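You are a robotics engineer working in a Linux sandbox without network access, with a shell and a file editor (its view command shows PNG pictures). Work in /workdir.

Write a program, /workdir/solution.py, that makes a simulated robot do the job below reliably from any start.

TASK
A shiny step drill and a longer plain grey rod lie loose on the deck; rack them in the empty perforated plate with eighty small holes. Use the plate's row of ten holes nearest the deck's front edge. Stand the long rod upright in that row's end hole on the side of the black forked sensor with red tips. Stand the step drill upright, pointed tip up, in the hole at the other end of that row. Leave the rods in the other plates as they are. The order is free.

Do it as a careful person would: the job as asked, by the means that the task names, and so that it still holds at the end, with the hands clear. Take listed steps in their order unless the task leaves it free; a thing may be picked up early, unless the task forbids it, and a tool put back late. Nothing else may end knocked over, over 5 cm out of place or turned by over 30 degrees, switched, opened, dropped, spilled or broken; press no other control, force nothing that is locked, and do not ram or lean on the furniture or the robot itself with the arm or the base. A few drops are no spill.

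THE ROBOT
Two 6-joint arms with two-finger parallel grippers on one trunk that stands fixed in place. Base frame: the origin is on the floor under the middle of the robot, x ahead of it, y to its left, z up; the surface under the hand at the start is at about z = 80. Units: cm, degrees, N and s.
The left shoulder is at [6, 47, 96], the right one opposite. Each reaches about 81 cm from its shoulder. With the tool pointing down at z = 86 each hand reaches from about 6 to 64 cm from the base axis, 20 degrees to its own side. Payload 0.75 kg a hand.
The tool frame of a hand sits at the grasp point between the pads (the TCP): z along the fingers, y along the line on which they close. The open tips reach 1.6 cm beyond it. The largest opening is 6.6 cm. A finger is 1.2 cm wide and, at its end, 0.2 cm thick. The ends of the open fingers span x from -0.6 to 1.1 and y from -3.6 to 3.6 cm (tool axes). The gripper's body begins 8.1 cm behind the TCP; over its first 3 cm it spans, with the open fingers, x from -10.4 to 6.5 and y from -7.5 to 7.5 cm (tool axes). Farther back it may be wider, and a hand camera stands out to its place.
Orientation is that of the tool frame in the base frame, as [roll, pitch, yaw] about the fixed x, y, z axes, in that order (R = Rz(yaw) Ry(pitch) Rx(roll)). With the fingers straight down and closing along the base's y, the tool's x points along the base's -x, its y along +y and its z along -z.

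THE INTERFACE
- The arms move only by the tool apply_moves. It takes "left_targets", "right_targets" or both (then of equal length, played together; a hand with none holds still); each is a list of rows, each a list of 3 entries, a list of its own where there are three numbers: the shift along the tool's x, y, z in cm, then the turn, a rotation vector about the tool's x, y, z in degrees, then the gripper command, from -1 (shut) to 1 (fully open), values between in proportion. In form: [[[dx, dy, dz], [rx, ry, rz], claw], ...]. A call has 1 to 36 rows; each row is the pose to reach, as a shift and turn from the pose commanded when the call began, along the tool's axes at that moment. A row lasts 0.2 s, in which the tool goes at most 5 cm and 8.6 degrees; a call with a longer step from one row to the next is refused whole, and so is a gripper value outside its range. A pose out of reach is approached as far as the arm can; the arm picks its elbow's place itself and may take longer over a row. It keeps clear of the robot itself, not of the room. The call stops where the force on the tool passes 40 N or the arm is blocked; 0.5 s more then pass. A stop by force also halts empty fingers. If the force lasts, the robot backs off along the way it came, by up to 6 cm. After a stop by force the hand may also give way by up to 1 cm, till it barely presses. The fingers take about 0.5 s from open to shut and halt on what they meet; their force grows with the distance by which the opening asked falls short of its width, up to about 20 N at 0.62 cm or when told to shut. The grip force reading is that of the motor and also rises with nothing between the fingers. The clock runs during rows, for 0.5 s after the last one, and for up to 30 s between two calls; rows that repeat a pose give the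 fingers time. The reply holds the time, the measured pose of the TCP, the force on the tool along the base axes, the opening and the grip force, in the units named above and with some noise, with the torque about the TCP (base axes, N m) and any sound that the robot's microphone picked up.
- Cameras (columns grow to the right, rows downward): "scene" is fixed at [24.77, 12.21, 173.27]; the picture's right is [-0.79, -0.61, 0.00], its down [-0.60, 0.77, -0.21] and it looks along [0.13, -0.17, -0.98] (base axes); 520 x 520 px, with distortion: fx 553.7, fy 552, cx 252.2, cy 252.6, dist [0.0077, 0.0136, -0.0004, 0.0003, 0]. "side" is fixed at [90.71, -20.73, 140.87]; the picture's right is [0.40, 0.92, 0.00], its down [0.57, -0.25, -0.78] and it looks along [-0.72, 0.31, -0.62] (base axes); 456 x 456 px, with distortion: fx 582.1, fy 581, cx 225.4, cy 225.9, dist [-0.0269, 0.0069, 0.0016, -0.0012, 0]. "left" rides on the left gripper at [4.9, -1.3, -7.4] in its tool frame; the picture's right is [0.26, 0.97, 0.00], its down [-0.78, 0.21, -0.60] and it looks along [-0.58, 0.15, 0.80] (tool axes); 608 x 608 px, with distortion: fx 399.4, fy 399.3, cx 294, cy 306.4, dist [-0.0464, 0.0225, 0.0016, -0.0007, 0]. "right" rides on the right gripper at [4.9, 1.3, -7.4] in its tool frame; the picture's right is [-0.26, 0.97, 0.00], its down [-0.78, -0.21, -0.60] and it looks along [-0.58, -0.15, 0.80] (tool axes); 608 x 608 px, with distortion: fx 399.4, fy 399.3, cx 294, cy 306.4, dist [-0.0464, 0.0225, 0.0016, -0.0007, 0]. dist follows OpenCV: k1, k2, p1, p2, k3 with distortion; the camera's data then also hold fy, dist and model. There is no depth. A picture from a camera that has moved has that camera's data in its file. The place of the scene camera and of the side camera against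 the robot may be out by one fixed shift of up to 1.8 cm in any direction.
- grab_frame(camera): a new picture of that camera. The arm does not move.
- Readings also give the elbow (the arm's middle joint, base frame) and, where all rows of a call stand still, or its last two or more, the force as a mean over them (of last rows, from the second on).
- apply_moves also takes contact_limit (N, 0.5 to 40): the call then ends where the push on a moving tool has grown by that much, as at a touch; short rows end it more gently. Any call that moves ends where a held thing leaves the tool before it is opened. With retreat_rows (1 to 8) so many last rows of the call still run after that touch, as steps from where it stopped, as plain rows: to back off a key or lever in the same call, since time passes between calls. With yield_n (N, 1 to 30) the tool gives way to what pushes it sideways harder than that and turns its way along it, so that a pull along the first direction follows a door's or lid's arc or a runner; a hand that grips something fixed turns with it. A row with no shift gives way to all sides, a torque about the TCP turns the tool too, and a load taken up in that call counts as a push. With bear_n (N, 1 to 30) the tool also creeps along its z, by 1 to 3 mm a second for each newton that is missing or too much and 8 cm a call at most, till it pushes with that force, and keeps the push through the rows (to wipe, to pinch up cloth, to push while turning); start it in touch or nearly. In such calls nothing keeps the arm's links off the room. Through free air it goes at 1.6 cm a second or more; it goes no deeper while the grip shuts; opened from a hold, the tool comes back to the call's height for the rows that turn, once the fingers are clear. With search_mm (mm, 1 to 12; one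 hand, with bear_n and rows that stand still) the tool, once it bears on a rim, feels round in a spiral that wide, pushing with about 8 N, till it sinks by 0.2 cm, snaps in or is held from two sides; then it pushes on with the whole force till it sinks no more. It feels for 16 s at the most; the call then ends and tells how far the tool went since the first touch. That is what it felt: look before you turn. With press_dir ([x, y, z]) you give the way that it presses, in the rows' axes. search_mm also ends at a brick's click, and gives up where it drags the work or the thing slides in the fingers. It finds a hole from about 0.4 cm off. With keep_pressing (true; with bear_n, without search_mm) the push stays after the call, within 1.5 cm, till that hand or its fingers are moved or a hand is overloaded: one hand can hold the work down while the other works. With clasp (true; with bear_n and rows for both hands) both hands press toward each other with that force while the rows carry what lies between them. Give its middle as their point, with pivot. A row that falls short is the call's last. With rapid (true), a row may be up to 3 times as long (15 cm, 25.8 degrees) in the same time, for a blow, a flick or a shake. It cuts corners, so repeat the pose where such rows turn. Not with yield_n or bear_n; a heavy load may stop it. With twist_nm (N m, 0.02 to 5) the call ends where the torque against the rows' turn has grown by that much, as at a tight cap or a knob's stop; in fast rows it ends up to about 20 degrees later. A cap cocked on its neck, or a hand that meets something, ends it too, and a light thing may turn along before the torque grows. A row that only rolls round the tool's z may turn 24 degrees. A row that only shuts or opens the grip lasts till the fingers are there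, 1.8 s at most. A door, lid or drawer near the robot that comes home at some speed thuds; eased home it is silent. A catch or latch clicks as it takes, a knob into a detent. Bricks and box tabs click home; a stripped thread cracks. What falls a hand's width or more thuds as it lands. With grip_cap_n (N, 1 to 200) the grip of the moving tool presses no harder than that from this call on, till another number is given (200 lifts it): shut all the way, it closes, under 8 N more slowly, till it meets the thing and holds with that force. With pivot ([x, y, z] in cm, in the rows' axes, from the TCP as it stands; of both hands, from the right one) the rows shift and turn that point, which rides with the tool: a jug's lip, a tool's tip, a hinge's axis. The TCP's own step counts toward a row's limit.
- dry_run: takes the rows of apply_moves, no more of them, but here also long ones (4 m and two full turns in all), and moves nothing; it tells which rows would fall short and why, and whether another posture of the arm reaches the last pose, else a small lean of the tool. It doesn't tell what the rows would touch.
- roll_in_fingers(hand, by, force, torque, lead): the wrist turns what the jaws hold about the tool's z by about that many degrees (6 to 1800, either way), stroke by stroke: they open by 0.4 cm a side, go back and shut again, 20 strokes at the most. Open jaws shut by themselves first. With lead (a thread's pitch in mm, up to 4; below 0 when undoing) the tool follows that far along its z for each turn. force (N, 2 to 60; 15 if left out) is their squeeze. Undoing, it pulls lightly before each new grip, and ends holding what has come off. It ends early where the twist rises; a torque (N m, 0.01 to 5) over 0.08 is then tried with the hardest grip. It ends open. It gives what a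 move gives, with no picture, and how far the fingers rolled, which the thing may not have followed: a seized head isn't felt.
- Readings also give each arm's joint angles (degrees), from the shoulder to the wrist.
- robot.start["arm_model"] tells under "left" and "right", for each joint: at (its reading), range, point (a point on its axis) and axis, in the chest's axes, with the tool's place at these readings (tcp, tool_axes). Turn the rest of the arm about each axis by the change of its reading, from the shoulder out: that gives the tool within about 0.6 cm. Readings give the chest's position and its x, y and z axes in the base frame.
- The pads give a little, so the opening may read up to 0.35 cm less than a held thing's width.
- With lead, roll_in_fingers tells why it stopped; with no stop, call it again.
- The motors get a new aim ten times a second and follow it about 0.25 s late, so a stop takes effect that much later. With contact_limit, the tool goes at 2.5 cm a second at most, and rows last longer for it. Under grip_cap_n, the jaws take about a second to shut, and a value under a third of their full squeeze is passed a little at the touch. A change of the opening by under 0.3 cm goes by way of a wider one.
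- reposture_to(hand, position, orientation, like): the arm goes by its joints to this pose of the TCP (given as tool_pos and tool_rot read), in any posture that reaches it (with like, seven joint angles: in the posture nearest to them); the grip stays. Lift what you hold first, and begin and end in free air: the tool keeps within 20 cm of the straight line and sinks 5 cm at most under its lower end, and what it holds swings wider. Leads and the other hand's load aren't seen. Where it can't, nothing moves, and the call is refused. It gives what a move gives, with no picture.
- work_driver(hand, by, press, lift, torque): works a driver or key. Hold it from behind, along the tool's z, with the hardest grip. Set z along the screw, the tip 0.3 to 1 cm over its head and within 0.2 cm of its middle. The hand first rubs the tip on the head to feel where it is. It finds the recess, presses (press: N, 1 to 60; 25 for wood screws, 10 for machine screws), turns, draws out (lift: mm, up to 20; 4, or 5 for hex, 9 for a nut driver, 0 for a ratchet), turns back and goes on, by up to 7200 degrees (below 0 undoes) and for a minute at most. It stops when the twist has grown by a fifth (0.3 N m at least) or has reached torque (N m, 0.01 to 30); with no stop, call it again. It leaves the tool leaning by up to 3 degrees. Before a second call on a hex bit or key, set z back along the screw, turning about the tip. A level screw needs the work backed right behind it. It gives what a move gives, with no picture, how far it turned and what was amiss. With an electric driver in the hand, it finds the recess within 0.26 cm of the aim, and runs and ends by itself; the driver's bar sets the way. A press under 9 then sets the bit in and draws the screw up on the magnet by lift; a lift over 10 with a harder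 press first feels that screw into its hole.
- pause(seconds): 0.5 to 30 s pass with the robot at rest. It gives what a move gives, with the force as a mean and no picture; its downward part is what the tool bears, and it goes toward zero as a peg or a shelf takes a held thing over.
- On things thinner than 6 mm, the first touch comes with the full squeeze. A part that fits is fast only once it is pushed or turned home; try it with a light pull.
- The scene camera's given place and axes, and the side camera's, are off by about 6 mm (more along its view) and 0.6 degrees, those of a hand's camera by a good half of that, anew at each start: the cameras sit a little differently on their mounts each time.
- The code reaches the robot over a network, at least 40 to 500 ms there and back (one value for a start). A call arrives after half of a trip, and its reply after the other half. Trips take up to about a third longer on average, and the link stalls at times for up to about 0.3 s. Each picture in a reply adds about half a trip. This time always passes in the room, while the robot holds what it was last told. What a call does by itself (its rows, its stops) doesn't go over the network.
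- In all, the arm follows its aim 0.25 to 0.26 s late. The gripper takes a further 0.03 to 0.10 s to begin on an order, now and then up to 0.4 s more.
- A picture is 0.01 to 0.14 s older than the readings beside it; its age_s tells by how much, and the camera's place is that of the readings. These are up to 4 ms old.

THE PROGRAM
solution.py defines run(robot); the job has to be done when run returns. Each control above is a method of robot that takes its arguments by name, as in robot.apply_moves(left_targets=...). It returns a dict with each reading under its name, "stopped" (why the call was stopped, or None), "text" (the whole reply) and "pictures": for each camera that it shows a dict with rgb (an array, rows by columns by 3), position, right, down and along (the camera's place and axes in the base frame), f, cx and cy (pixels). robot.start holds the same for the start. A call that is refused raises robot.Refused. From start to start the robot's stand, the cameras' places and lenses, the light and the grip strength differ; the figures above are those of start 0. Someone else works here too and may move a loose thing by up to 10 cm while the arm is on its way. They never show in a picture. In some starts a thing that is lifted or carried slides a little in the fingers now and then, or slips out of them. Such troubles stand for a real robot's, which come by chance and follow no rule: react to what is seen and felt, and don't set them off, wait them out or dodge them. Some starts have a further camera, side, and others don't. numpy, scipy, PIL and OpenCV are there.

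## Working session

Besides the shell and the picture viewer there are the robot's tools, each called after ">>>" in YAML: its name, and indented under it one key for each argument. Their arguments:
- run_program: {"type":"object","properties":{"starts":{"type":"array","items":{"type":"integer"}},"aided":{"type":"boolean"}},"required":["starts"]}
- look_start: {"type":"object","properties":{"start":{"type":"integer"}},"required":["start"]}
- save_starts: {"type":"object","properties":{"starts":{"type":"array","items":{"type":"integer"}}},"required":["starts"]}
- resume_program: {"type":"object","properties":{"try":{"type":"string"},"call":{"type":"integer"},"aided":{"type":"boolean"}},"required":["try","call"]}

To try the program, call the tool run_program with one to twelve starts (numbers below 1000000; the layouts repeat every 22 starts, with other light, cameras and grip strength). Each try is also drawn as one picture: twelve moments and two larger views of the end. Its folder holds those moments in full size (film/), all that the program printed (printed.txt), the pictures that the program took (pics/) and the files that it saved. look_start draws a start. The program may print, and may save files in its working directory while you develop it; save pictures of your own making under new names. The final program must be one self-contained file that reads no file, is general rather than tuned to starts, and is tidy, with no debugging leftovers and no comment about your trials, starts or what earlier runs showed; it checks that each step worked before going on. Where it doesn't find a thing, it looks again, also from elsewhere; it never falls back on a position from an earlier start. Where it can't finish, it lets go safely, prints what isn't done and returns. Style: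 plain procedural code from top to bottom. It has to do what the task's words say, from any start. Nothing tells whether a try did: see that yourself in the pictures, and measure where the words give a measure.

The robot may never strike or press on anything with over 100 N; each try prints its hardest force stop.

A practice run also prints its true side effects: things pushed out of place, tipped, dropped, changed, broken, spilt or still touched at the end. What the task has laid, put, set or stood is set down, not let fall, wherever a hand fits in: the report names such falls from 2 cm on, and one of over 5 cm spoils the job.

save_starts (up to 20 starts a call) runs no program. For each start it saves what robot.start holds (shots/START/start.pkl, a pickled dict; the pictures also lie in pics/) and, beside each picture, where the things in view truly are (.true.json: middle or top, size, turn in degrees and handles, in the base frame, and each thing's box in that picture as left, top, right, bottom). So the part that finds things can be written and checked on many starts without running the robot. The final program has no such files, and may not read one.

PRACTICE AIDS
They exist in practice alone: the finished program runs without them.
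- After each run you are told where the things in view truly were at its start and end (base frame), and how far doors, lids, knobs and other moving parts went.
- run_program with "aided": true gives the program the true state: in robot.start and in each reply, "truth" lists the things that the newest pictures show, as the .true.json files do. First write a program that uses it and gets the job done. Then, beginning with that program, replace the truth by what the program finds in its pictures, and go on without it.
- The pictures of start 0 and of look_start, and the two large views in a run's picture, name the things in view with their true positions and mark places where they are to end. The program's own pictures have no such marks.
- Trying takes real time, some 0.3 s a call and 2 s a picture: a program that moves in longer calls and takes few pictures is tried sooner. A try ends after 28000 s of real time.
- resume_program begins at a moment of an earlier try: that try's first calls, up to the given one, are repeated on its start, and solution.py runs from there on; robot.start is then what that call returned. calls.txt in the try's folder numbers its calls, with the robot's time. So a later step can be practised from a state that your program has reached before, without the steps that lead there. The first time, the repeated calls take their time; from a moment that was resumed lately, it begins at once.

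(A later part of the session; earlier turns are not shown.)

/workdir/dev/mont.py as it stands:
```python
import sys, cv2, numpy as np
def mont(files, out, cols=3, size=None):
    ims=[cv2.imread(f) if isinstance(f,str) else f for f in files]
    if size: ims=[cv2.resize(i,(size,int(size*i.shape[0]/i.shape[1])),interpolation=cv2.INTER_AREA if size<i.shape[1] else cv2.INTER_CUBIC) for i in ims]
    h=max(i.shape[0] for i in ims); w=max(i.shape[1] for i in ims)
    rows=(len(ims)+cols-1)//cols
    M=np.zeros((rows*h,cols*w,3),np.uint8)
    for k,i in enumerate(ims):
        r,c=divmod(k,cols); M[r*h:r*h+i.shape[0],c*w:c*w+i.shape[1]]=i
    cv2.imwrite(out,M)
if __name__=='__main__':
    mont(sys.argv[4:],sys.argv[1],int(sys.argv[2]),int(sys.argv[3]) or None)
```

View /workdir/dev/m1.png

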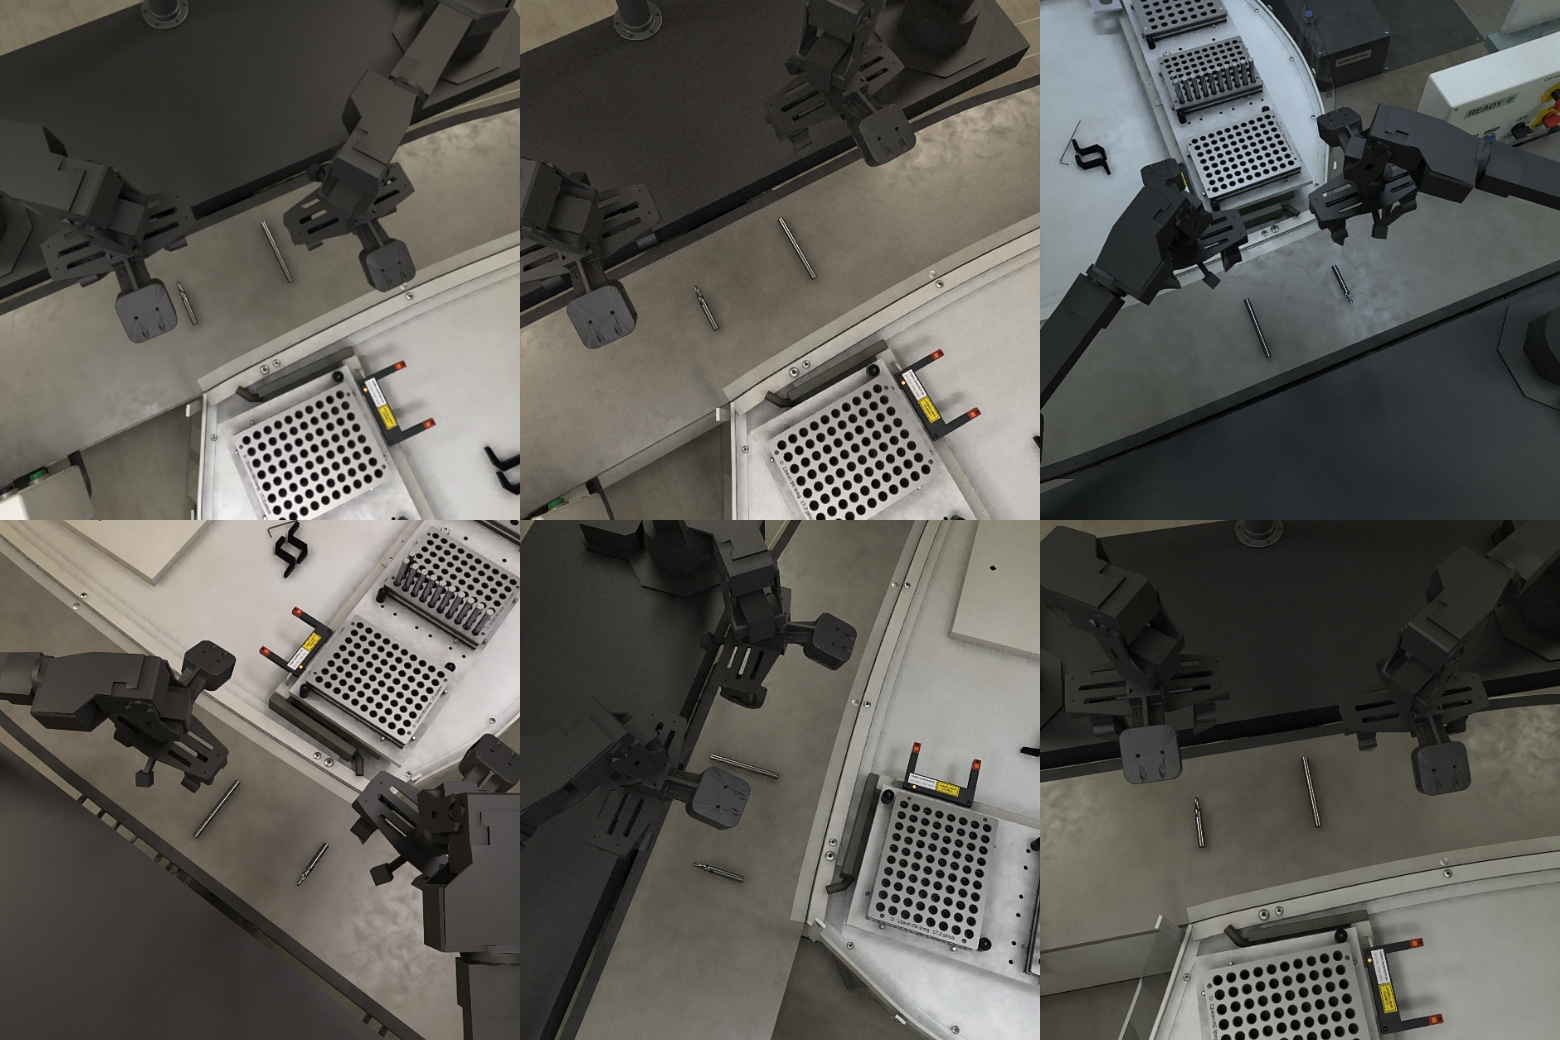

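View /workdir/dev/m2.png

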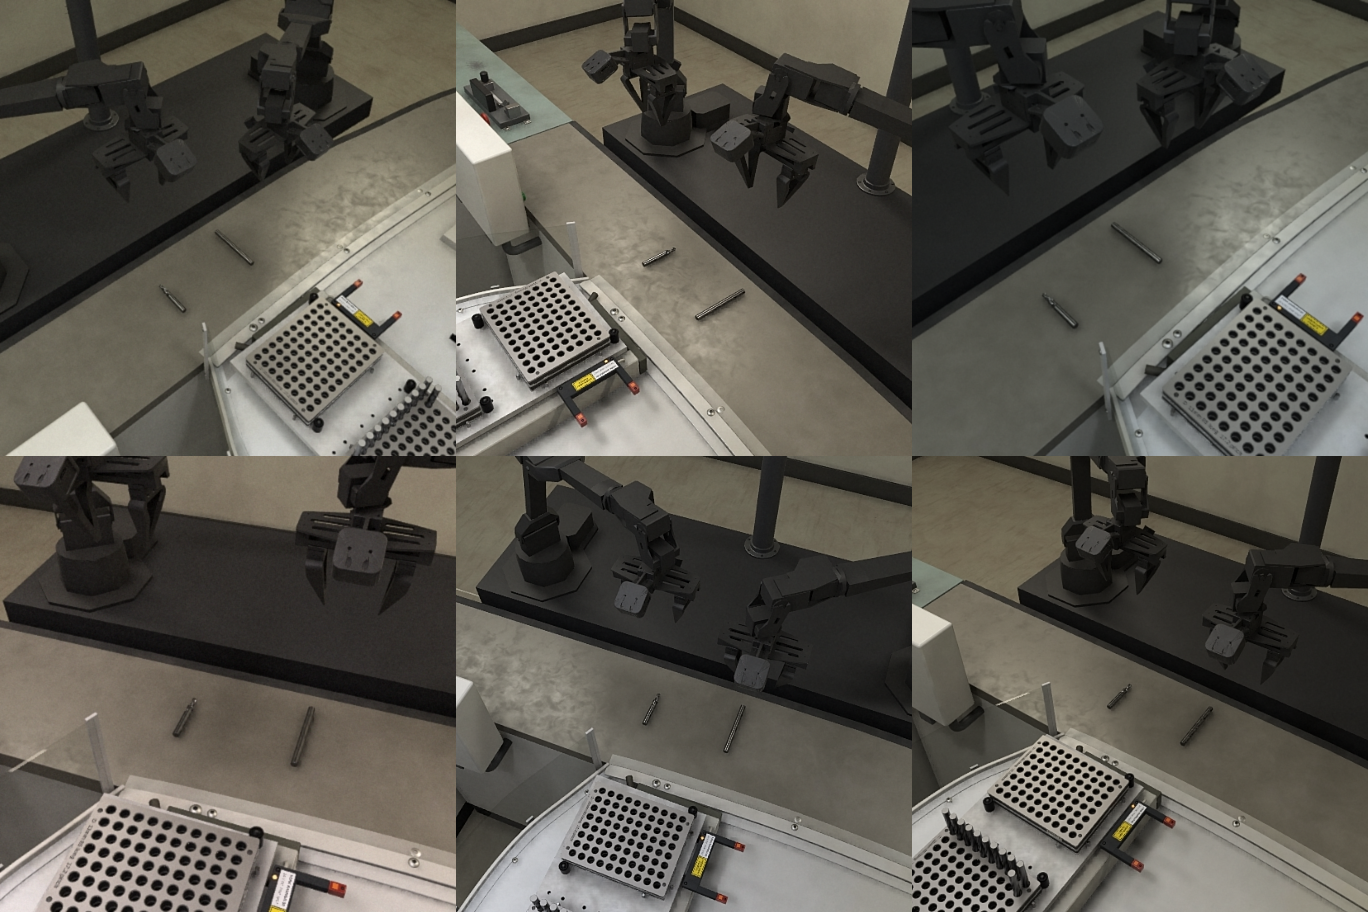

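```bash
cd /workdir; cat > dev/lib.py <<'E'
import numpy as np, cv2, pickle, json, glob
from scipy.spatial.transform import Rotation as Rot
from scipy.optimize import least_squares
def load(s): return pickle.load(open(f'/workdir/shots/{s}/start.pkl','rb'))
def truth(s):
    T={}
    for f in glob.glob(f'/workdir/shots/{s}/pics/*.true.json'):
        for t in json.load(open(f))['things']: T[t['name']]=t
    return T
def loadpic(path):
    p=json.load(open(path.replace('.png','.json'))); p={k:(np.array(v,float) if isinstance(v,list) else v) for k,v in p.items()}
    p['rgb']=cv2.imread(path)[:,:,::-1].copy(); return p
def K(p): return np.array([[p['f'],0,p['cx']],[0,p['fy'],p['cy']],[0,0,1.]])
def axes(p):
    M=np.array([p['right'],p['down'],p['along']],float); u,_,v=np.linalg.svd(M); return u@v
def proj(p,X):
    X=np.asarray(X,float); c=(X-p['position'])@axes(p).T
    x=c[...,0]/c[...,2]; y=c[...,1]/c[...,2]; k1,k2,p1,p2,k3=p['dist']; r=x*x+y*y; g=1+r*(k1+r*(k2+r*k3))
    return np.stack([p['f']*(x*g+2*p1*x*y+p2*(r+2*x*x))+p['cx'],p['fy']*(y*g+p1*(r+2*y*y)+2*p2*x*y)+p['cy']],-1)
def rays(p,uv):
    n=cv2.undistortPoints(np.asarray(uv,float).reshape(-1,1,2),K(p),np.asarray(p['dist'],float)).reshape(-1,2)
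    d=np.c_[n,np.ones(len(n))]@axes(p); return d/np.linalg.norm(d,axis=1,keepdims=True)
def ortho(p,z,x0,x1,y0,y1,res):
    xs=np.arange(x1,x0,-res); ys=np.arange(y1,y0,-res)
    X,Y=np.meshgrid(xs,ys,indexing='ij'); uv=proj(p,np.stack([X,Y,0*X+z],-1)).astype(np.float32)
    return cv2.remap(p['rgb'],uv[...,0],uv[...,1],cv2.INTER_CUBIC)
def tri(ps,uvs):
    A=np.zeros((3,3)); b=np.zeros(3)
    for p,uv in zip(ps,uvs):
        d=rays(p,uv)[0]; M=np.eye(3)-np.outer(d,d); A+=M; b+=M@p['position']
    return np.linalg.solve(A,b)
def fk(m,q,allpts=False):
    R=np.eye(3); t=np.zeros(3); pts=[]
    for a,p,ax,qq in zip(m['at'],m['point'],m['axis'],q):
        p=np.array(p); pts.append(R@p+t+[0,0,96])
        Ri=Rot.from_rotvec(np.radians(qq-a)*np.array(ax)).as_matrix()
        t=t+R@(p-Ri@p); R=R@Ri
    P=R@np.array(m['tcp'])+t+[0,0,96]; RR=R@np.array(m['tool_axes']).T
    return (P,RR,pts) if allpts else (P,RR)
def ik(m,P,R,q0):
    lo,hi=np.array(m['range']).T.copy(); lo[2]=-1e-3; hi[2]=1e-3
    def f(q):
        p,r=fk(m,q); return np.r_[p-P,30*Rot.from_matrix(r@R.T).as_rotvec()]
    r=least_squares(f,np.clip(q0,lo+1e-4,hi-1e-4),bounds=(lo,hi),x_scale=30.); return r.x,np.linalg.norm(r.fun)
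E
cat > dev/t1.py <<'E'
import sys; sys.path.insert(0,'/workdir/dev')
from lib import *; from mont import mont
ims=[]
for s in (0,3,6,9,12,15):
    d=load(s)
    ims.append(ortho(d['pictures']['scene'],88.3,40,95,-22,22,0.1)[:,:,::-1])
mont(ims,'/workdir/dev/m1.png',3)
ims=[]
for s in (0,3,6,9,12,15):
    d=load(s)
    ims.append(ortho(d['pictures']['side'],88.3,40,95,-22,22,0.1)[:,:,::-1])
mont(ims,'/workdir/dev/m2.png',3)
E
python3 dev/t1.py
```

```text
(no output)
```

View /workdir/dev/m1.png

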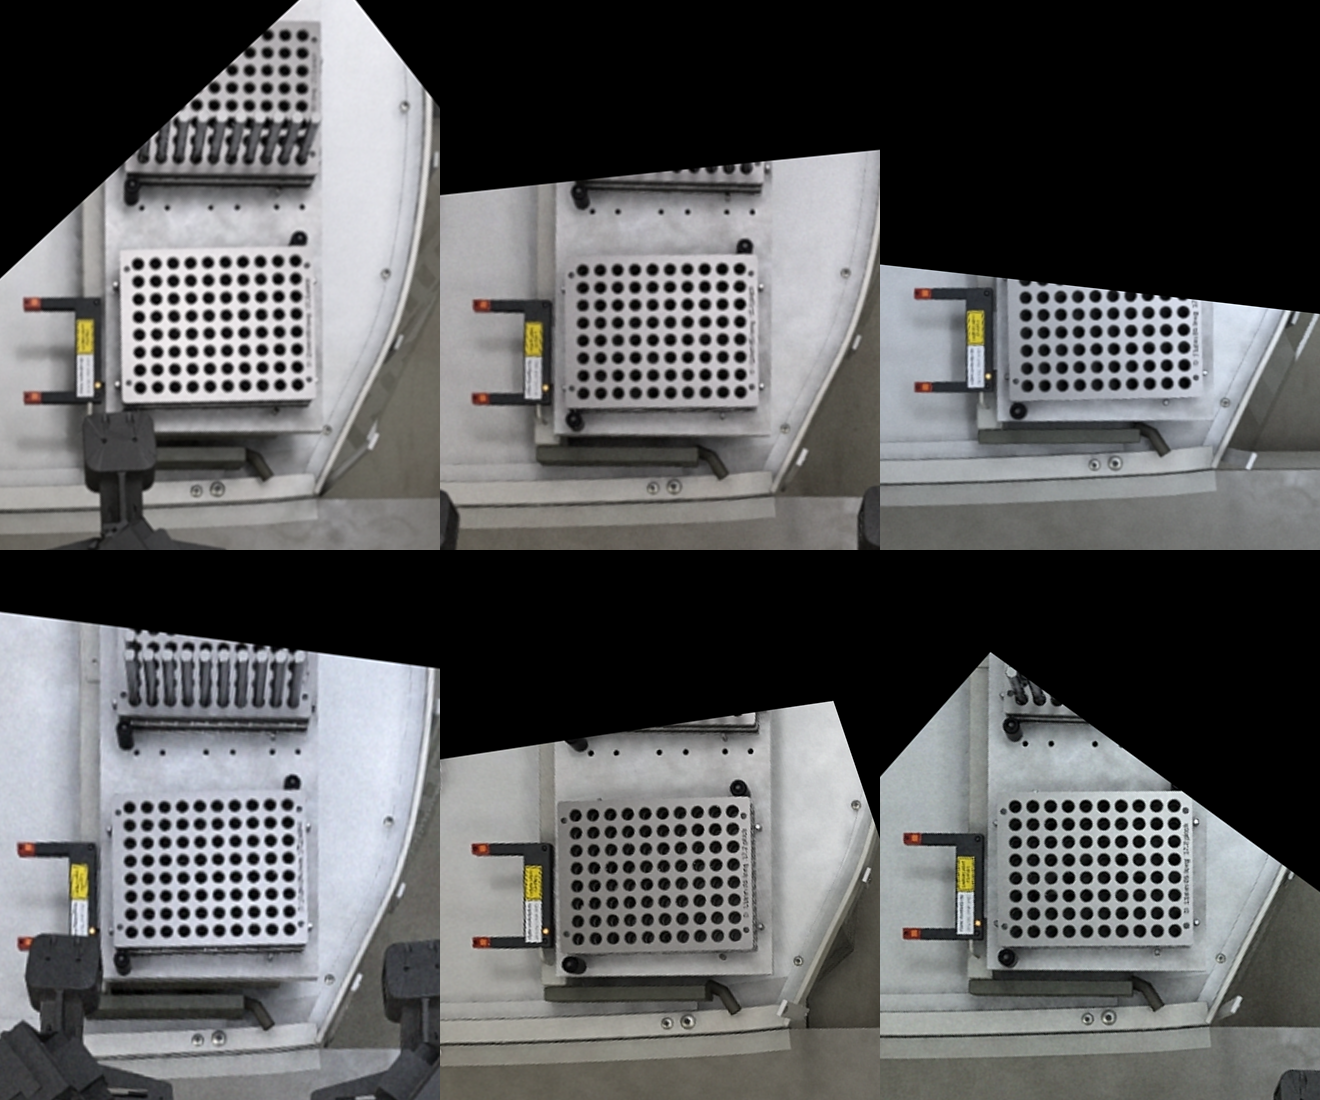

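```bash
cd /workdir; cat > dev/t2.py <<'E'
import sys; sys.path.insert(0,'/workdir/dev')
from lib import *
np.set_printoptions(precision=1,suppress=True,linewidth=150)
d=load(0); M=d['arm_model']
def tool(z,x):
    z=np.array(z,float); z/=np.linalg.norm(z); x=np.array(x,float); x-=z*(x@z); x/=np.linalg.norm(x); return np.c_[x,np.cross(z,x),z]
for hand,P in (('left',[56.2,8.3,95]),('left',[56.2,-1.8,95]),('right',[56.2,-1.8,95]),('right',[56.4,-7.2,94]),('right',[56.4,-17.2,94])):
    m=M[hand]; sh=np.array(m['point'][1]); az0=np.degrees(np.arctan2(P[1]-sh[1],P[0]-sh[0]))
    print(hand,P,'az',az0)
    for t in (30,45,60,75,90):
        for az in (az0,az0/2,0):
            h=np.array([np.cos(np.radians(az)),np.sin(np.radians(az)),0]); z=h*np.sin(np.radians(t))+np.array([0,0,-1])*np.cos(np.radians(t))
            q,e=ik(m,np.array(P),tool(z,[0,0,-1]),np.array([40,30,0,60,0,30,0.]))
            print('   t',t,'az %.0f'%az,q,'%.2f'%e)
E
python3 dev/t2.py
```

```text
left [56.2, 8.3, 95] az -37.629216628619616
   t 30 az -38 [37.6 39.2  0.  56.9  0.  54.  -0.1] 0.00
   t 30 az -19 [ 41.   40.9   0.   53.9 -12.9  57.8  26.4] 0.00
   t 30 az 0 [ 43.9  46.3   0.   44.  -21.8  68.6  48.1] 0.02
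   t 45 az -38 [37.6 31.5  0.  76.6  0.  26.9 -0.1] 0.00
   t 45 az -19 [ 42.8  33.4   0.   73.3 -30.3  34.7  43.1] 0.00
   t 45 az 0 [ 47.   39.2   0.   63.  -41.2  51.6  65.7] 0.00
   t 60 az -38 [37.6 29.   0.  89.6  0.2  1.5 -0.3] 0.00
   t 60 az -19 [ 44.4  31.1   0.   85.8 -76.2  22.6  88.5] 0.00
   t 60 az 0 [ 49.6  37.4   0.   74.5 -68.9  45.   91.8] 0.00
   t 75 az -38 [ 37.6  30.9   0.   97.3  -0.  -23.1  -0. ] 0.00
   t 75 az -19 [ 45.5  33.    0.   93.2  55.3 -31.8 -43.4] 0.00
   t 75 az 0 [ 51.4  39.5   0.   81.  -96.2  49.4 117.4] 0.00
   t 90 az -38 [ 37.6  36.4   0.   99.7  -0.  -46.   -0. ] 0.00
   t 90 az -19 [ 45.9  38.4   0.   95.4  36.4 -50.  -25.4] 0.00
   t 90 az 0 [  52.    44.5   -0.    82.9 -115.4   60.7  134.1] 0.00
left [56.2, -1.8, 95] az -44.18981065758246
   t 30 az -44 [44.2 59.2  0.  20.3  0.  69.  -0. ] 1.52
   t 30 az -22 [ 47.7  60.5   0.   18.1 -13.   72.1  26. ] 2.14
   t 30 az 0 [ 50.4  62.8   0.   14.5 -22.8  79.   49.2] 3.96
   t 45 az -44 [44.2 47.1  0.  48.5  0.  39.4 -0.1] 0.01
   t 45 az -22 [ 49.5  51.3   0.   40.6 -25.4  49.4  37.3] 0.05
   t 45 az 0 [ 53.4  61.6   0.   21.4 -37.   69.1  57.6] 1.47
   t 60 az -44 [44.2 41.4  0.  67.3  0.  11.4 -0.1] 0.00
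   t 60 az -22 [ 51.1  45.1   0.   60.3 -56.1  30.3  67.6] 0.00
   t 60 az 0 [ 56.   58.4   0.   34.8 -56.7  59.   74.4] 0.20
   t 75 az -44 [ 44.2  41.6   0.   76.9  -0.  -13.5  -0. ] 0.00
   t 75 az -22 [  52.1   45.2    0.    70.  -104.    29.9  114.5] 0.00
   t 75 az 0 [ 57.6  57.7   0.   45.5 -80.6  55.8  95.9] 0.01
   t 90 az -44 [ 44.2  46.    0.   79.8  -0.  -35.8  -0. ] 0.00
   t 90 az -22 [ 52.5  49.4  -0.   72.8  47.8 -43.1 -38.9] 0.00
   t 90 az 0 [  58.2   61.3   -0.    48.5 -101.8   60.3  112.9] 0.00
right [56.2, -1.8, 95] az 41.999821602020035
   t 30 az 42 [42.  52.5  0.  32.4 -0.  64.9 -0.1] 0.23
   t 30 az 21 [ 45.5  55.2   0.   27.5 -12.8  69.6  25.9] 0.50
   t 30 az 0 [ 48.3  60.    0.   18.8 -22.2  79.   47.8] 1.84
   t 45 az 42 [42.  40.5  0.  60.7 -0.  33.8 -0. ] 0.00
   t 45 az 21 [ 47.3  43.4   0.   55.3 -27.4  42.8  40.1] 0.00
   t 45 az 0 [ 51.4  53.6   0.   36.3 -37.9  63.8  60.4] 0.14
   t 60 az 42 [42.  36.4  0.  76.4 -0.1  7.3  0. ] 0.00
   t 60 az 21 [ 48.9  39.4   0.   70.9 -63.2  27.   75.3] 0.00
   t 60 az 0 [ 53.9  49.    0.   52.9 -61.2  53.   82. ] 0.00
   t 75 az 42 [ 42.   37.3   0.   85.1   0.  -17.3  -0.1] 0.00
   t 75 az 21 [ 50.   40.3   0.   79.3  67.6 -30.4 -56.4] 0.00
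   t 75 az 0 [ 55.6  49.7   0.   61.2 -86.5  53.  105. ] 0.00
   t 90 az 42 [ 42.   42.2   0.   87.7   0.  -39.8  -0.1] 0.00
   t 90 az 21 [ 50.3  45.    0.   81.9  43.2 -45.7 -33.3] 0.00
   t 90 az 0 [  56.2   53.9   -0.    63.5 -107.1   60.4  121.9] 0.00
right [56.4, -7.2, 94] az 38.29753432040426
   t 30 az 38 [38.3 41.7  0.  54.3 -0.  54.  -0. ] 0.00
   t 30 az 19 [ 41.7  43.5   0.   51.  -13.   58.2  26.7] 0.00
   t 30 az 0 [ 44.6  49.5   0.   39.9 -21.9  69.7  48.4] 0.04
   t 45 az 38 [38.3 33.8  0.  74.6 -0.  26.6 -0. ] 0.00
   t 45 az 19 [ 43.5  35.8   0.   71.1 -30.7  34.8  43.7] 0.00
   t 45 az 0 [ 47.6  42.    0.   59.9 -41.3  52.3  66. ] 0.00
   t 60 az 38 [38.3 31.3  0.  87.7  0.2  1.1 -0.2] 0.01
   t 60 az 19 [ 45.1  33.5   0.   83.7 -76.7  22.9  89.3] 0.00
   t 60 az 0 [ 50.2  40.2   0.   71.5 -68.6  45.6  91.8] 0.00
   t 75 az 38 [ 38.3  33.3   0.   95.2   0.  -23.4  -0.1] 0.00
   t 75 az 19 [ 46.1  35.5  -0.   90.8  55.5 -32.1 -43.5] 0.00
   t 75 az 0 [ 52.   42.2  -0.   77.9 -95.5  49.9 116.9] 0.00
   t 90 az 38 [ 38.3  38.8   0.   97.3   0.  -46.1  -0.1] 0.00
   t 90 az 19 [ 46.5  41.   -0.   92.8  36.9 -50.1 -25.7] 0.00
   t 90 az 0 [ 52.6  47.3   0.   79.5  65.4 -60.9 -46.8] 0.00
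right [56.4, -17.2, 94] az 30.59454455144853
   t 30 az 31 [30.6 28.8  0.  76.9 -0.  44.4 -0. ] 0.00
   t 30 az 15 [ 33.7  29.7   0.   75.4 -12.5  46.9  24.6] 0.00
   t 30 az 0 [ 36.4  32.2   0.   71.1 -21.6  53.8  45.7] 0.00
   t 45 az 31 [30.6 23.5  0.  92.3 -0.  19.3 -0. ] 0.00
   t 45 az 15 [ 35.3  24.6   0.   90.4 -33.9  25.8  45.6] 0.00
   t 45 az 0 [ 39.4  27.9   0.   84.9 -45.5  39.   68.4] 0.00
   t 60 az 31 [ 30.6  22.3   0.  103.4   0.1  -5.6  -0.1] 0.00
   t 60 az 15 [ 36.8  23.6  -0.  101.1 -98.5  18.7 110.1] 0.00
   t 60 az 0 [ 42.   27.4   0.   94.6 -81.8  35.8 104.1] 0.00
   t 75 az 31 [ 30.6  25.3   0.  110.1   0.  -30.4  -0.1] 0.00
   t 75 az 15 [ 37.9  26.7  -0.  107.6  40.3 -35.  -28.7] 0.00
   t 75 az 0 [  43.8   30.6    0.   100.3 -111.2   45.8  133.1] 0.00
   t 90 az 31 [ 30.6  32.    0.  112.    0.  -54.   -0.1] 0.00
   t 90 az 15 [ 38.2  33.2   0.  109.4  28.1 -55.9 -16.7] 0.00
   t 90 az 0 [ 44.4  36.7   0.  101.8  52.6 -61.7 -31.8] 0.00
```

```bash
cd /workdir; cat > dev/base.py <<'E'
import numpy as np, cv2, pickle, time
from scipy.spatial.transform import Rotation as Rot
np.set_printoptions(precision=2,suppress=True,linewidth=170)
S={}
LOG=[]
def pose(hand):
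    r=S['r']; return np.array(r[hand+'_tool_pos'],float), Rot.from_euler('xyz',r[hand+'_tool_rot'],degrees=True).as_matrix()
def tool(z,x):
    z=np.array(z,float); z/=np.linalg.norm(z); x=np.array(x,float); x-=z*(x@z); x/=np.linalg.norm(x); return np.c_[x,np.cross(z,x),z]
def aim(az,t):
    a=np.radians(az); t=np.radians(t)
    h=np.array([np.cos(a),np.sin(a),0]); up=np.array([0,0,1.])
    return tool(h*np.sin(t)-up*np.cos(t),-h*np.cos(t)-up*np.sin(t))
def init(robot):
    S['robot']=robot; S['r']=robot.start; S['grip']={'left':1,'right':1}
def note(tag,r):
    S['r']=r; LOG.append((tag,r))
def show(hand,tag=''):
    r=S['r']; print(tag,hand,'t',r['clock'],r[hand+'_tool_pos'],r[hand+'_tool_rot'],'F',r[hand+'_wrist_force'],'gap',r[hand+'_finger_gap'],r[hand+'_grip_force'],'q',r[hand+'_joint angles'],r['stopped'],list(r['pictures']))
def rel(hand,d,w=(0,0,0),grip=None,v=2.5,om=6,hold=0,tag='',**kw):
    p,R=pose(hand)
    if grip is not None: S['grip'][hand]=grip
    d=R.T@np.array(d,float); w=R.T@np.array(w,float)
    n=int(min(36-hold,max(1,np.ceil(np.linalg.norm(d)/v),np.ceil(np.linalg.norm(w)/om))))
    rows=[[list(map(float,d*min(k,n)/n)),list(map(float,w*min(k,n)/n)),S['grip'][hand]] for k in range(1,n+1+hold)]
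    t=time.time(); r=S['robot'].apply_moves(**{hand+'_targets':rows},**kw); note(tag,r); show(hand,tag+' (%.1fs)'%(time.time()-t)); return r
def go(hand,P,R=None,**kw):
    p,R0=pose(hand)
    w=np.zeros(3) if R is None else Rot.from_matrix(R@R0.T).as_rotvec(degrees=True)
    return rel(hand,np.array(P)-p,w,**kw)
def grab(cam,tag=''):
    r=S['robot'].grab_frame(camera=cam); LOG.append((tag,r)); return r['pictures'][cam]
def save():
    pickle.dump(LOG,open('log.pkl','wb'))
E
cat dev/base.py > solution.py; cat >> solution.py <<'E'
def run(robot):
    init(robot)
    import os; print(os.getcwd(), os.path.exists('/workdir/dev'))
    r=go('left',[40,16,106],aim(-30,0),tag='a')
    print(r['text']); print(r.keys())
    go('right',[34,-8,90],aim(0,0),tag='b')
    go('right',[32.4,-8,84],aim(0,0),tag='b')
    go('right',[32.4,-8,84],aim(0,0),tag='b')
    go('right',[36,-16,104],aim(20,0),tag='b')
    go('left',[50,10,102],aim(-38,10),tag='c')
    go('left',[56,8,98],aim(-38,30),tag='c')
    go('left',[56,8,96],aim(-38,45),tag='c')
    go('left',[56,8,94],aim(-38,60),tag='c')
    go('left',[56,8,94],aim(-38,60),tag='c')
    for k in range(4): rel('left',[0.1,0,0],tag='small')
    for k in range(4): rel('left',[0,0.1,0],tag='small')
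    r=robot.grab_frame(camera='scene'); print(r['text'], r.keys())
    save()
E
```

```text
(no output)
```

>>> run_program:
  starts: [0]

```text
start 0: the program ran to its end; ended at 22 s after 19 calls; force stops 0; side effects: none; picture: runs/003_start0/film.png
truly, at the start (base frame, cm): long carbide rod middle [30.6, 10.0, 80.5], turned -90.0 degrees; plate D row 1 hole 1 top [56.2, 8.3, 86.5], turned -89.0 degrees; step drill middle [32.4, -8.0, 80.5], turned -90.0 degrees; plate D row 1 hole 10 top [56.4, -7.2, 86.5], turned -89.0 degrees; eighty-hole perforated plate middle [62.4, 0.6, 87.6], turned -89.0 degrees; jaws drawer middle [40.2, 23.5, 68.7], slid to 0.0 (shut 0.0, open 42.0); green start button middle [48.6, -38.5, 85.0], slid to -0.0 (shut 0.0, open 0.4)
truly, at the end (base frame, cm): long carbide rod middle [30.6, 10.0, 80.5], turned -90.0 degrees; plate D row 1 hole 1 top [56.2, 8.3, 86.5], turned -89.0 degrees; step drill middle [34.2, -0.9, 80.6], turned -109.0 degrees; plate D row 1 hole 10 top [56.4, -7.2, 86.5], turned -89.0 degrees; eighty-hole perforated plate middle [62.4, 0.6, 87.6], turned -89.0 degrees; thin carbide rod middle [78.8, 6.1, 90.7], turned -53.0 degrees; thin carbide rod middle [78.8, 7.8, 90.7], turned -90.0 degrees; thin carbide rod middle [78.8, 4.4, 90.7], turned -16.0 degrees; thin carbide rod middle [78.8, 2.7, 90.7], turned 21.0 degrees; thin carbide rod middle [78.7, 1.0, 90.7], turned 58.0 degrees; thin carbide rod middle [78.7, -0.8, 90.7], turned 95.0 degrees; thin carbide rod middle [78.7, -2.5, 90.7], turned 132.0 degrees; thin carbide rod middle [80.6, 7.8, 90.7], turned -90.0 degrees; thin carbide rod middle [78.6, -4.2, 90.7], turned 169.0 degrees; thin carbide rod middle [78.6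, -5.9, 90.7], turned -154.0 degrees; thin carbide rod middle [78.6, -7.6, 90.7], turned -117.0 degrees
truly, parts that move: jaws drawer slides from 0 (shut) to 420 (open) mm: 0 at the start, 0 to 0 on the way, 0 at the end; green start button slides from 0 (shut) to 4 (open) mm: -0 at the start, -0 to -0 on the way, -0 at the end; black stop button slides from 0 (shut) to 4 (open) mm: -0 at the start, -0 to -0 on the way, -0 at the end; blue count clear button slides from 0 (shut) to 4 (open) mm: -0 at the start, -0 to -0 on the way, -0 at the end; collets drawer slides from 0 (shut) to 420 (open) mm: 0 at the start, 0 to 0 on the way, 0 at the end
8] gap 6.6 0.0 q [54.3, 28.1, 0.0, 79.7, 0.3, 72.4, 54.0] None []
b (0.8s) right t 5.3 [32.87, -7.59, 84.15] [179.1, 0.5, 179.7] F [2.8, 2.1, 6.1] gap 6.6 0.1 q [55.7, 31.9, 0.0, 86.4, 0.1, 60.7, 55.9] None []
b (1.4s) right t 6.2 [32.41, -8.02, 83.63] [-179.9, 0.1, 180.0] F [3.5, 3.9, 3.4] gap 6.6 0.1 q [55.9, 32.0, 0.0, 87.4, -0.2, 60.7, 55.9] None []
b (1.1s) right t 8.6 [35.8, -15.69, 102.28] [-178.7, -2.1, -160.1] F [0.1, 0.7, -8.5] gap 6.6 0.1 q [46.5, 16.3, 0.0, 75.4, -0.2, 90.8, 26.5] None []
c (1.0s) left t 10.6 [50.11, 9.82, 101.92] [179.9, 9.7, 141.8] F [-17.5, 14.4, -8.1] gap 6.6 0.1 q [40.3, 45.9, 0.0, 26.7, -0.5, 97.8, 2.0] None []
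c (1.4s) left t 12.1 [55.9, 8.0, 95.72] [-179.9, 27.6, 141.9] F [23.2, -18.8, 2.3] gap 6.6 0.1 q [38.0, 40.8, 0.0, 51.8, 0.2, 59.9, -0.3] None []
c (0.7s) left t 13.3 [56.2, 8.07, 96.08] [179.7, 45.2, 142.1] F [18.4, -12.4, -0.3] gap 6.6 0.0 q [37.9, 31.0, 0.0, 75.4, -0.6, 28.4, 0.5] None []
c (0.7s) left t 14.6 [55.91, 7.85, 94.35] [-179.9, 60.3, 142.0] F [13.7, -10.3, -3.6] gap 6.6 0.0 q [38.1, 29.7, 0.0, 90.0, 3.5, 0.1, -3.5] None []
c (0.4s) left t 15.4 [55.93, 7.98, 94.28] [180.0, 60.7, 142.0] F [11.3, -8.5, -2.8] gap 6.6 0.1 q [38.0, 29.7, 0.0, 90.5, 1.9, -0.8, -1.9] None []
small (0.4s) left t 16.2 [56.0, 8.07, 94.28] [179.9, 60.7, 142.0] F [5.3, -3.6, -4.6] gap 6.6 0.1 q [37.9, 29.6, 0.0, 90.5, 1.1, -0.8, -1.3] None []
small (1.1s) left t 17.1 [56.01, 8.09, 94.29] [179.8, 60.7, 141.8] F [-0.7, -0.7, -5.4] gap 6.6 0.0 q [37.9, 29.6, 0.0, 90.5, 0.4, -0.8, -0.6] None []
small (0.5s) left t 17.9 [56.04, 8.12, 94.31] [179.9, 60.6, 142.0] F [-6.5, 4.4, -5.6] gap 6.6 0.1 q [37.9, 29.6, 0.0, 90.4, -0.1, -0.6, -0.1] None []
small (0.5s) left t 18.8 [56.2, 8.15, 94.52] [179.7, 60.9, 141.9] F [-7.9, 4.7, -4.2] gap 6.6 0.2 q [37.7, 29.6, 0.0, 90.2, -1.0, -0.6, 0.8] None []
small (0.6s) left t 19.6 [56.27, 8.2, 94.58] [179.6, 60.9, 141.9] F [-0.7, 0.2, -2.3] gap 6.6 0.1 q [37.7, 29.6, 0.0, 90.1, -1.7, -0.6, 1.4] None []
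small (0.5s) left t 20.4 [56.28, 8.22, 94.6] [179.6, 60.9, 141.9] F [6.2, -5.4, -2.3] gap 6.6 0.1 q [37.6, 29.6, 0.0, 90.1, -2.4, -0.6, 2.1] None []
small (0.4s) left t 21.3 [56.33, 8.28, 94.58] [179.7, 60.9, 142.0] F [4.2, -3.7, -2.7] gap 6.6 0.0 q [37.6, 29.6, 0.0, 90.2, -3.2, -0.6, 2.9] None []
small (1.1s) left t 22.1 [56.35, 8.35, 94.57] [179.5, 60.9, 141.9] F [10.2, -10.3, -2.2] gap 6.6 0.1 q [37.5, 29.5, 0.0, 90.2, -4.8, -0.6, 4.4] None []
taken dict_keys(['stopped', 'text', 'taken', 'pictures'])
```

```bash
cd /workdir; ls -R runs/003_start0; head -c 3000 runs/003_start0/printed.txt; cat runs/003_start0/calls.txt | head -30
```

```text
runs/003_start0:
calls.txt
film
film.png
log.pkl
pics
printed.txt
solution.py

runs/003_start0/film:
00_0s.png
01_5s.png
02_5s.png
03_11s.png
04_11s.png
05_16s.png
06_16s.png
07_21s.png
08_21s.png
09_22s.png
10_22s.png
11_22s.png

runs/003_start0/pics:
000_left.json
000_left.png
000_right.json
000_right.png
000_scene.json
000_scene.png
000_side.json
000_side.png
023_scene.json
023_scene.png
/workdir/runs/003_start0 True
a (1.1s) left t 1.6 [39.78, 16.06, 106.35] [-179.6, 0.4, 150.3] F [-14.5, 12.5, -9.6] gap 6.6 0.1 q [42.3, 20.2, 0.0, 61.7, 0.3, 97.7, 12.6] None []
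clock: 1.6
left_tool_pos: [39.78, 16.06, 106.35]
left_tool_rot: [-179.6, 0.4, 150.3]
left_wrist_force: [-14.5, 12.5, -9.6]
left_moment: [-0.19, -0.39, 0.05]
left_finger_gap: 6.6
left_grip_force: 0.1
left_joint angles: [42.3, 20.2, 0.0, 61.7, 0.3, 97.7, 12.6]
left_elbow: [17.8, 36.29, 122.1]
right_tool_pos: [26.03, -12.8, 110.32]
right_tool_rot: [-179.5, -0.3, -179.9]
right_wrist_force: [0.3, -0.5, -0.3]
right_moment: [-0.07, -0.07, -0.01]
right_finger_gap: 6.6
right_grip_force: 0.1
right_joint angles: [59.6, 8.6, 0.0, 70.8, 0.1, 101.2, 59.5]
right_elbow: [11.21, -38.0, 124.79]
left joints allow a turn about the tool's z of: [180.0, -160.0]
chest position: [0.01, 0.01, 96.01]
chest axes: [[1.0, 0.0, 0.0], [0.0, 1.0, 0.0], [0.0, 0.0, 1.0]]
dict_keys(['stopped', 'text', 'clock', 'left_tool_pos', 'left_tool_rot', 'left_wrist_force', 'left_moment', 'left_finger_gap', 'left_grip_force', 'left_joint angles', 'left_elbow', 'right_tool_pos', 'right_tool_rot', 'right_wrist_force', 'right_moment', 'right_finger_gap', 'right_grip_force', 'right_joint angles', 'right_elbow', "left joints allow a turn about the tool's z of", 'chest position', 'chest axes', 'pictures'])
b (1.1s) right t 4.1 [33.84, -8.05, 90.56] [-180.0, -0.3, -179.8] F [-9.4, -12.5, 0.8] gap 6.6 0.0 q [54.3, 28.1, 0.0, 79.7, 0.3, 72.4, 54.0] None []
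b (0.8s) right t 5.3 [32.87, -7.59, 84.15] [179.1, 0.5, 179.7] F [2.8, 2.1, 6.1] gap 6.6 0.1 q [55.7, 31.9, 0.0, 86.4, 0.1, 60.7, 55.9] None []
b (1.4s) right t 6.2 [32.41, -8.02, 83.63] [-179.9, 0.1, 180.0] F [3.5, 3.9, 3.4] gap 6.6 0.1 q [55.9, 32.0, 0.0, 87.4, -0.2, 60.7, 55.9] None []
b (1.1s) right t 8.6 [35.8, -15.69, 102.28] [-178.7, -2.1, -160.1] F [0.1, 0.7, -8.5] gap 6.6 0.1 q [46.5, 16.3, 0.0, 75.4, -0.2, 90.8, 26.5] None []
c (1.0s) left t 10.6 [50.11, 9.82, 101.92] [179.9, 9.7, 141.8] F [-17.5, 14.4, -8.1] gap 6.6 0.1 q [40.3, 45.9, 0.0, 26.7, -0.5, 97.8, 2.0] None []
c (1.4s) left t 12.1 [55.9, 8.0, 95.72] [-179.9, 27.6, 141.9] F [23.2, -18.8, 2.3] gap 6.6 0.1 q [38.0, 40.8, 0.0, 51.8, 0.2, 59.9, -0.3] None []
c (0.7s) left t 13.3 [56.2, 8.07, 96.08] [179.7, 45.2, 142.1] F [18.4, -12.4, -0.3] gap 6.6 0.0 q [37.9, 31.0, 0.0, 75.4, -0.6, 28.4, 0.5] None []
c (0.7s) left t 14.6 [55.91, 7.85, 94.35] [-179.9, 60.3, 142.0] F [13.7, -10.3, -3.6] gap 6.6 0.0 q [38.1, 29.7, 0.0, 90.0, 3.5, 0.1, -3.5] None []
c (0.4s) left t 15.4 [55.93, 7.98, 94.28] [180.0, 60.7, 142.0] F [11.3, -8.5, -2.8] gap 6.6 0.1 q [38.0, 29.7, 0.0, 90.5, 1.9, -0.8, -1.9] None []
small (0.4s) left t 16.2 [56.0, 8.07, 94.28] [179.9, 60.7, 142.0] F [5.3, -3.6, -4.6] gap 6.6 0.1 q [37.9, 29.6, 0.0, 90.5, 1.1, -0.8, -1.3] None []
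small (1.1s) left t 17.1 [56.01, 8.09, 94.29] [179.8, 60.7, 141.8] F [-0.7, -0.7, -5.4] gap 6.6 0.0 q [37.9, 29.6, 0.0, 90.5, 0.4, -0.8, -0.6] None []
small (0.5s) left t 11 1.6 s apply_moves
2 4.1 s apply_moves
3 5.3 s apply_moves
4 6.2 s apply_moves
5 8.6 s apply_moves
6 10.6 s apply_moves
7 12.1 s apply_moves
8 13.3 s apply_moves
9 14.6 s apply_moves
10 15.4 s apply_moves
11 16.2 s apply_moves
12 17.1 s apply_moves
13 17.9 s apply_moves
14 18.8 s apply_moves
15 19.6 s apply_moves
16 20.4 s apply_moves
17 21.3 s apply_moves
18 22.1 s apply_moves
19 22.3 s grab_frame
```

View /workdir/runs/003_start0/film.png

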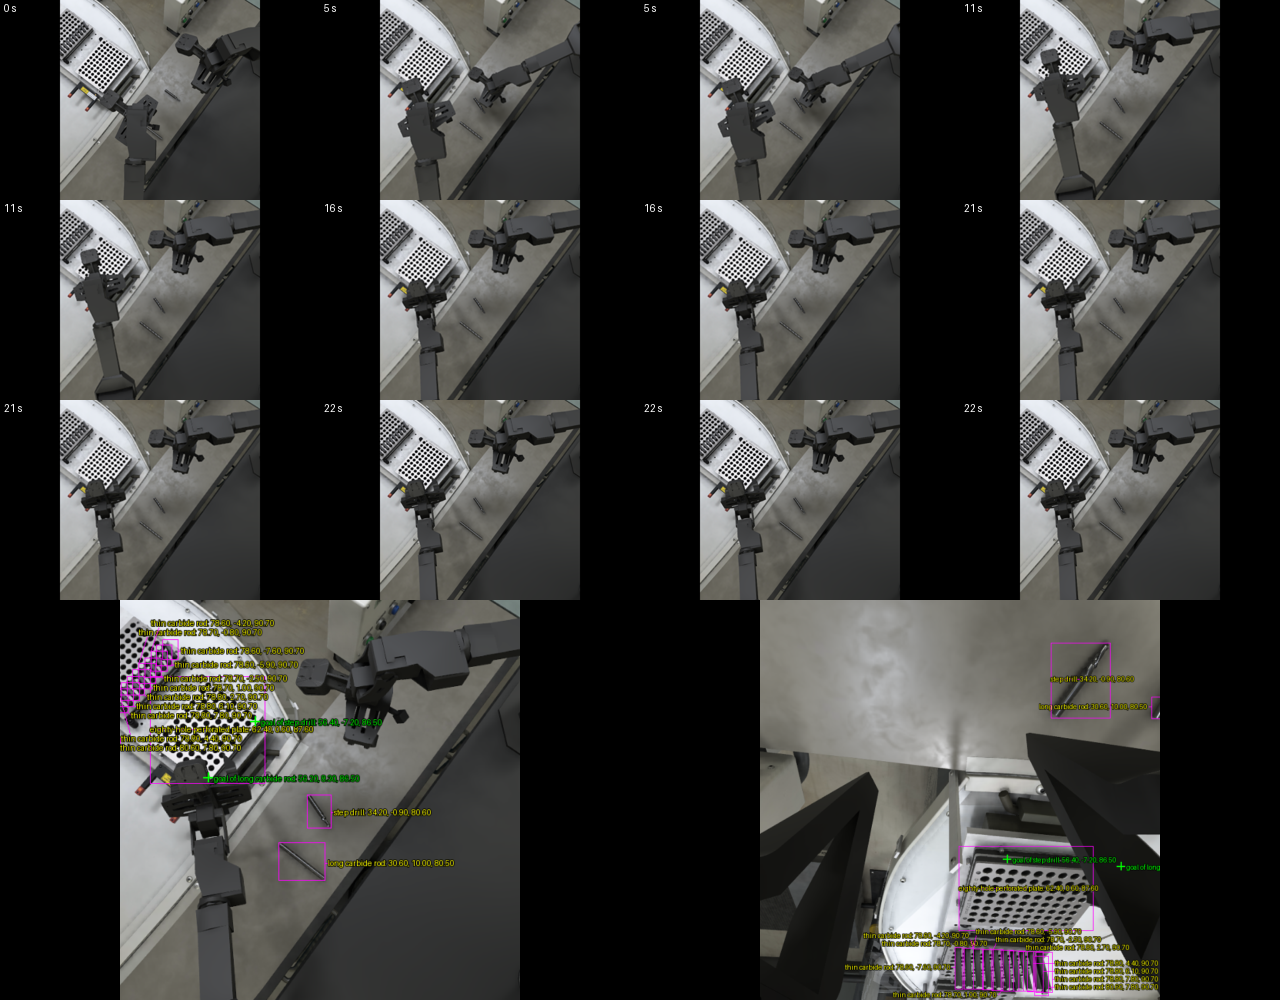

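```bash
cd /workdir; cat dev/base.py > solution.py; cat >> solution.py <<'E'
def run(robot):
    init(robot)
    go('left',[40,16,106],aim(-30,0),tag='a'); grab('left')
    go('right',[34,-8,92],aim(0,0),tag='b'); grab('right'); grab('scene')
    go('right',[34,-1,86],aim(-19,0),tag='b'); grab('right')
    go('right',[36,-16,104],aim(20,0),tag='b'); grab('right')
    go('left',[50,10,102],aim(-38,10),tag='c'); grab('left')
    go('left',[56,8,98],aim(-38,30),tag='c'); grab('left')
    go('left',[56,8,96],aim(-38,45),tag='c',grip=-0.65); grab('left')
    go('left',[56,8,94],aim(-38,60),tag='c'); grab('left')
    go('left',[56,8,94],aim(-38,70),tag='c'); grab('left')
    go('right',[50,-6,100],aim(60,10),tag='b'); grab('right'); grab('side'); grab('scene')
    save()
E
```

```text
(no output)
```

>>> run_program:
  starts: [0]

```text
start 0: the program ran to its end; ended at 20 s after 23 calls; force stops 0; side effects: none; picture: runs/004_start0/film.png
truly, at the start (base frame, cm): long carbide rod middle [30.6, 10.0, 80.5], turned -90.0 degrees; plate D row 1 hole 1 top [56.2, 8.3, 86.5], turned -89.0 degrees; step drill middle [32.4, -8.0, 80.5], turned -90.0 degrees; plate D row 1 hole 10 top [56.4, -7.2, 86.5], turned -89.0 degrees; eighty-hole perforated plate middle [62.4, 0.6, 87.6], turned -89.0 degrees; jaws drawer middle [40.2, 23.5, 68.7], slid to 0.0 (shut 0.0, open 42.0); green start button middle [48.6, -38.5, 85.0], slid to -0.0 (shut 0.0, open 0.4)
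truly, at the end (base frame, cm): long carbide rod middle [30.6, 10.0, 80.5], turned -90.0 degrees; plate D row 1 hole 1 top [56.2, 8.3, 86.5], turned -89.0 degrees; step drill middle [32.4, -8.0, 80.5], turned -90.0 degrees; plate D row 1 hole 10 top [56.4, -7.2, 86.5], turned -89.0 degrees; eighty-hole perforated plate middle [62.4, 0.6, 87.6], turned -89.0 degrees; thin carbide rod middle [78.8, 6.1, 90.7], turned -53.0 degrees; thin carbide rod middle [78.8, 4.4, 90.7], turned -16.0 degrees; thin carbide rod middle [78.8, 7.8, 90.7], turned -90.0 degrees; thin carbide rod middle [78.8, 2.7, 90.7], turned 21.0 degrees; thin carbide rod middle [78.7, 1.0, 90.7], turned 58.0 degrees; thin carbide rod middle [78.7, -0.8, 90.7], turned 95.0 degrees; thin carbide rod middle [78.7, -2.5, 90.7], turned 132.0 degrees; thin carbide rod middle [80.6, 7.8, 90.7], turned -90.0 degrees; thin carbide rod middle [78.6, -4.2, 90.7], turned 169.0 degrees; thin carbide rod middle [78.6, -5.9, 90.7], turned -154.0 degrees; thin carbide rod middle [78.6, -7.6, 90.7], turned -117.0 degrees
truly, parts that move: jaws drawer slides from 0 (shut) to 420 (open) mm: 0 at the start, 0 to 0 on the way, 0 at the end; green start button slides from 0 (shut) to 4 (open) mm: -0 at the start, -0 to -0 on the way, -0 at the end; black stop button slides from 0 (shut) to 4 (open) mm: -0 at the start, -0 to -0 on the way, -0 at the end; blue count clear button slides from 0 (shut) to 4 (open) mm: -0 at the start, -0 to -0 on the way, -0 at the end; collets drawer slides from 0 (shut) to 420 (open) mm: 0 at the start, 0 to 0 on the way, 0 at the end
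a (1.0s) left t 1.6 [39.7, 16.02, 106.26] [-179.7, 0.6, 150.2] F [-13.9, 12.1, -9.2] gap 6.6 0.1 q [42.5, 20.0, 0.0, 62.2, 0.2, 97.2, 12.7] None []
b (1.3s) right t 4.3 [33.77, -8.06, 92.6] [179.9, -0.3, -179.8] F [-8.6, -10.7, 1.0] gap 6.6 0.2 q [54.4, 26.8, 0.0, 77.7, 0.3, 75.6, 54.1] None []
b (0.8s) right t 6.1 [34.46, -0.98, 85.67] [179.9, 0.3, 161.1] F [-11.2, -20.1, -1.2] gap 6.6 0.0 q [58.4, 43.9, 0.0, 61.3, -0.3, 74.6, 77.3] None []
b (1.0s) right t 9.0 [36.01, -15.36, 102.67] [-179.6, -0.8, -160.4] F [13.0, 14.9, 2.4] gap 6.6 0.1 q [46.5, 15.8, 0.0, 75.3, 0.1, 89.8, 26.8] None []
c (0.7s) left t 11.0 [49.95, 9.92, 101.96] [-179.8, 9.8, 141.9] F [-21.9, 17.8, -10.3] gap 6.6 0.0 q [40.2, 44.7, 0.0, 28.8, -0.2, 96.7, 2.0] None []
c (0.6s) left t 12.9 [56.08, 7.94, 95.61] [179.9, 27.8, 141.9] F [24.0, -20.1, 2.3] gap 6.6 0.1 q [38.0, 41.2, 0.0, 51.3, 0.0, 59.7, -0.2] None []
c (0.5s) left t 14.4 [56.02, 8.0, 96.17] [-179.9, 45.0, 141.9] F [17.8, -13.2, -0.1] gap 1.16 0.1 q [37.8, 30.9, 0.0, 75.3, 0.7, 28.8, -0.9] None []
c (0.6s) left t 15.9 [56.03, 7.87, 94.45] [179.9, 60.4, 141.9] F [13.1, -10.8, -2.3] gap 1.16 0.0 q [38.0, 29.7, 0.0, 89.8, -5.7, 0.2, 5.6] None []
c (0.7s) left t 17.2 [56.17, 8.2, 95.3] [179.7, 71.1, 142.0] F [6.3, -4.9, 2.6] gap 1.16 0.1 q [37.7, 29.7, 0.0, 95.6, 0.2, -16.3, -0.4] None []
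b (0.8s) right t 19.5 [48.57, -7.11, 101.19] [179.6, 9.4, -123.0] F [-7.3, -4.7, -0.2] gap 6.6 0.1 q [42.2, 52.7, 0.0, 14.8, 2.9, 103.5, -14.0] None []
```

```bash
cd /workdir; ls runs/004_start0/pics/*.png; cd runs/004_start0/pics; python3 /workdir/dev/mont.py /workdir/dev/m1.png 3 0 $(ls *.png | grep -v ^000 | grep -E 'left|right' | head -10 | tail -9)
```

```text
runs/004_start0/pics/000_left.png
runs/004_start0/pics/000_right.png
runs/004_start0/pics/000_scene.png
runs/004_start0/pics/000_side.png
runs/004_start0/pics/002_left.png
runs/004_start0/pics/004_right.png
runs/004_start0/pics/005_scene.png
runs/004_start0/pics/007_right.png
runs/004_start0/pics/009_right.png
runs/004_start0/pics/012_left.png
runs/004_start0/pics/014_left.png
runs/004_start0/pics/016_left.png
runs/004_start0/pics/018_left.png
runs/004_start0/pics/021_left.png
runs/004_start0/pics/023_right.png
runs/004_start0/pics/024_side.png
runs/004_start0/pics/025_scene.png
```

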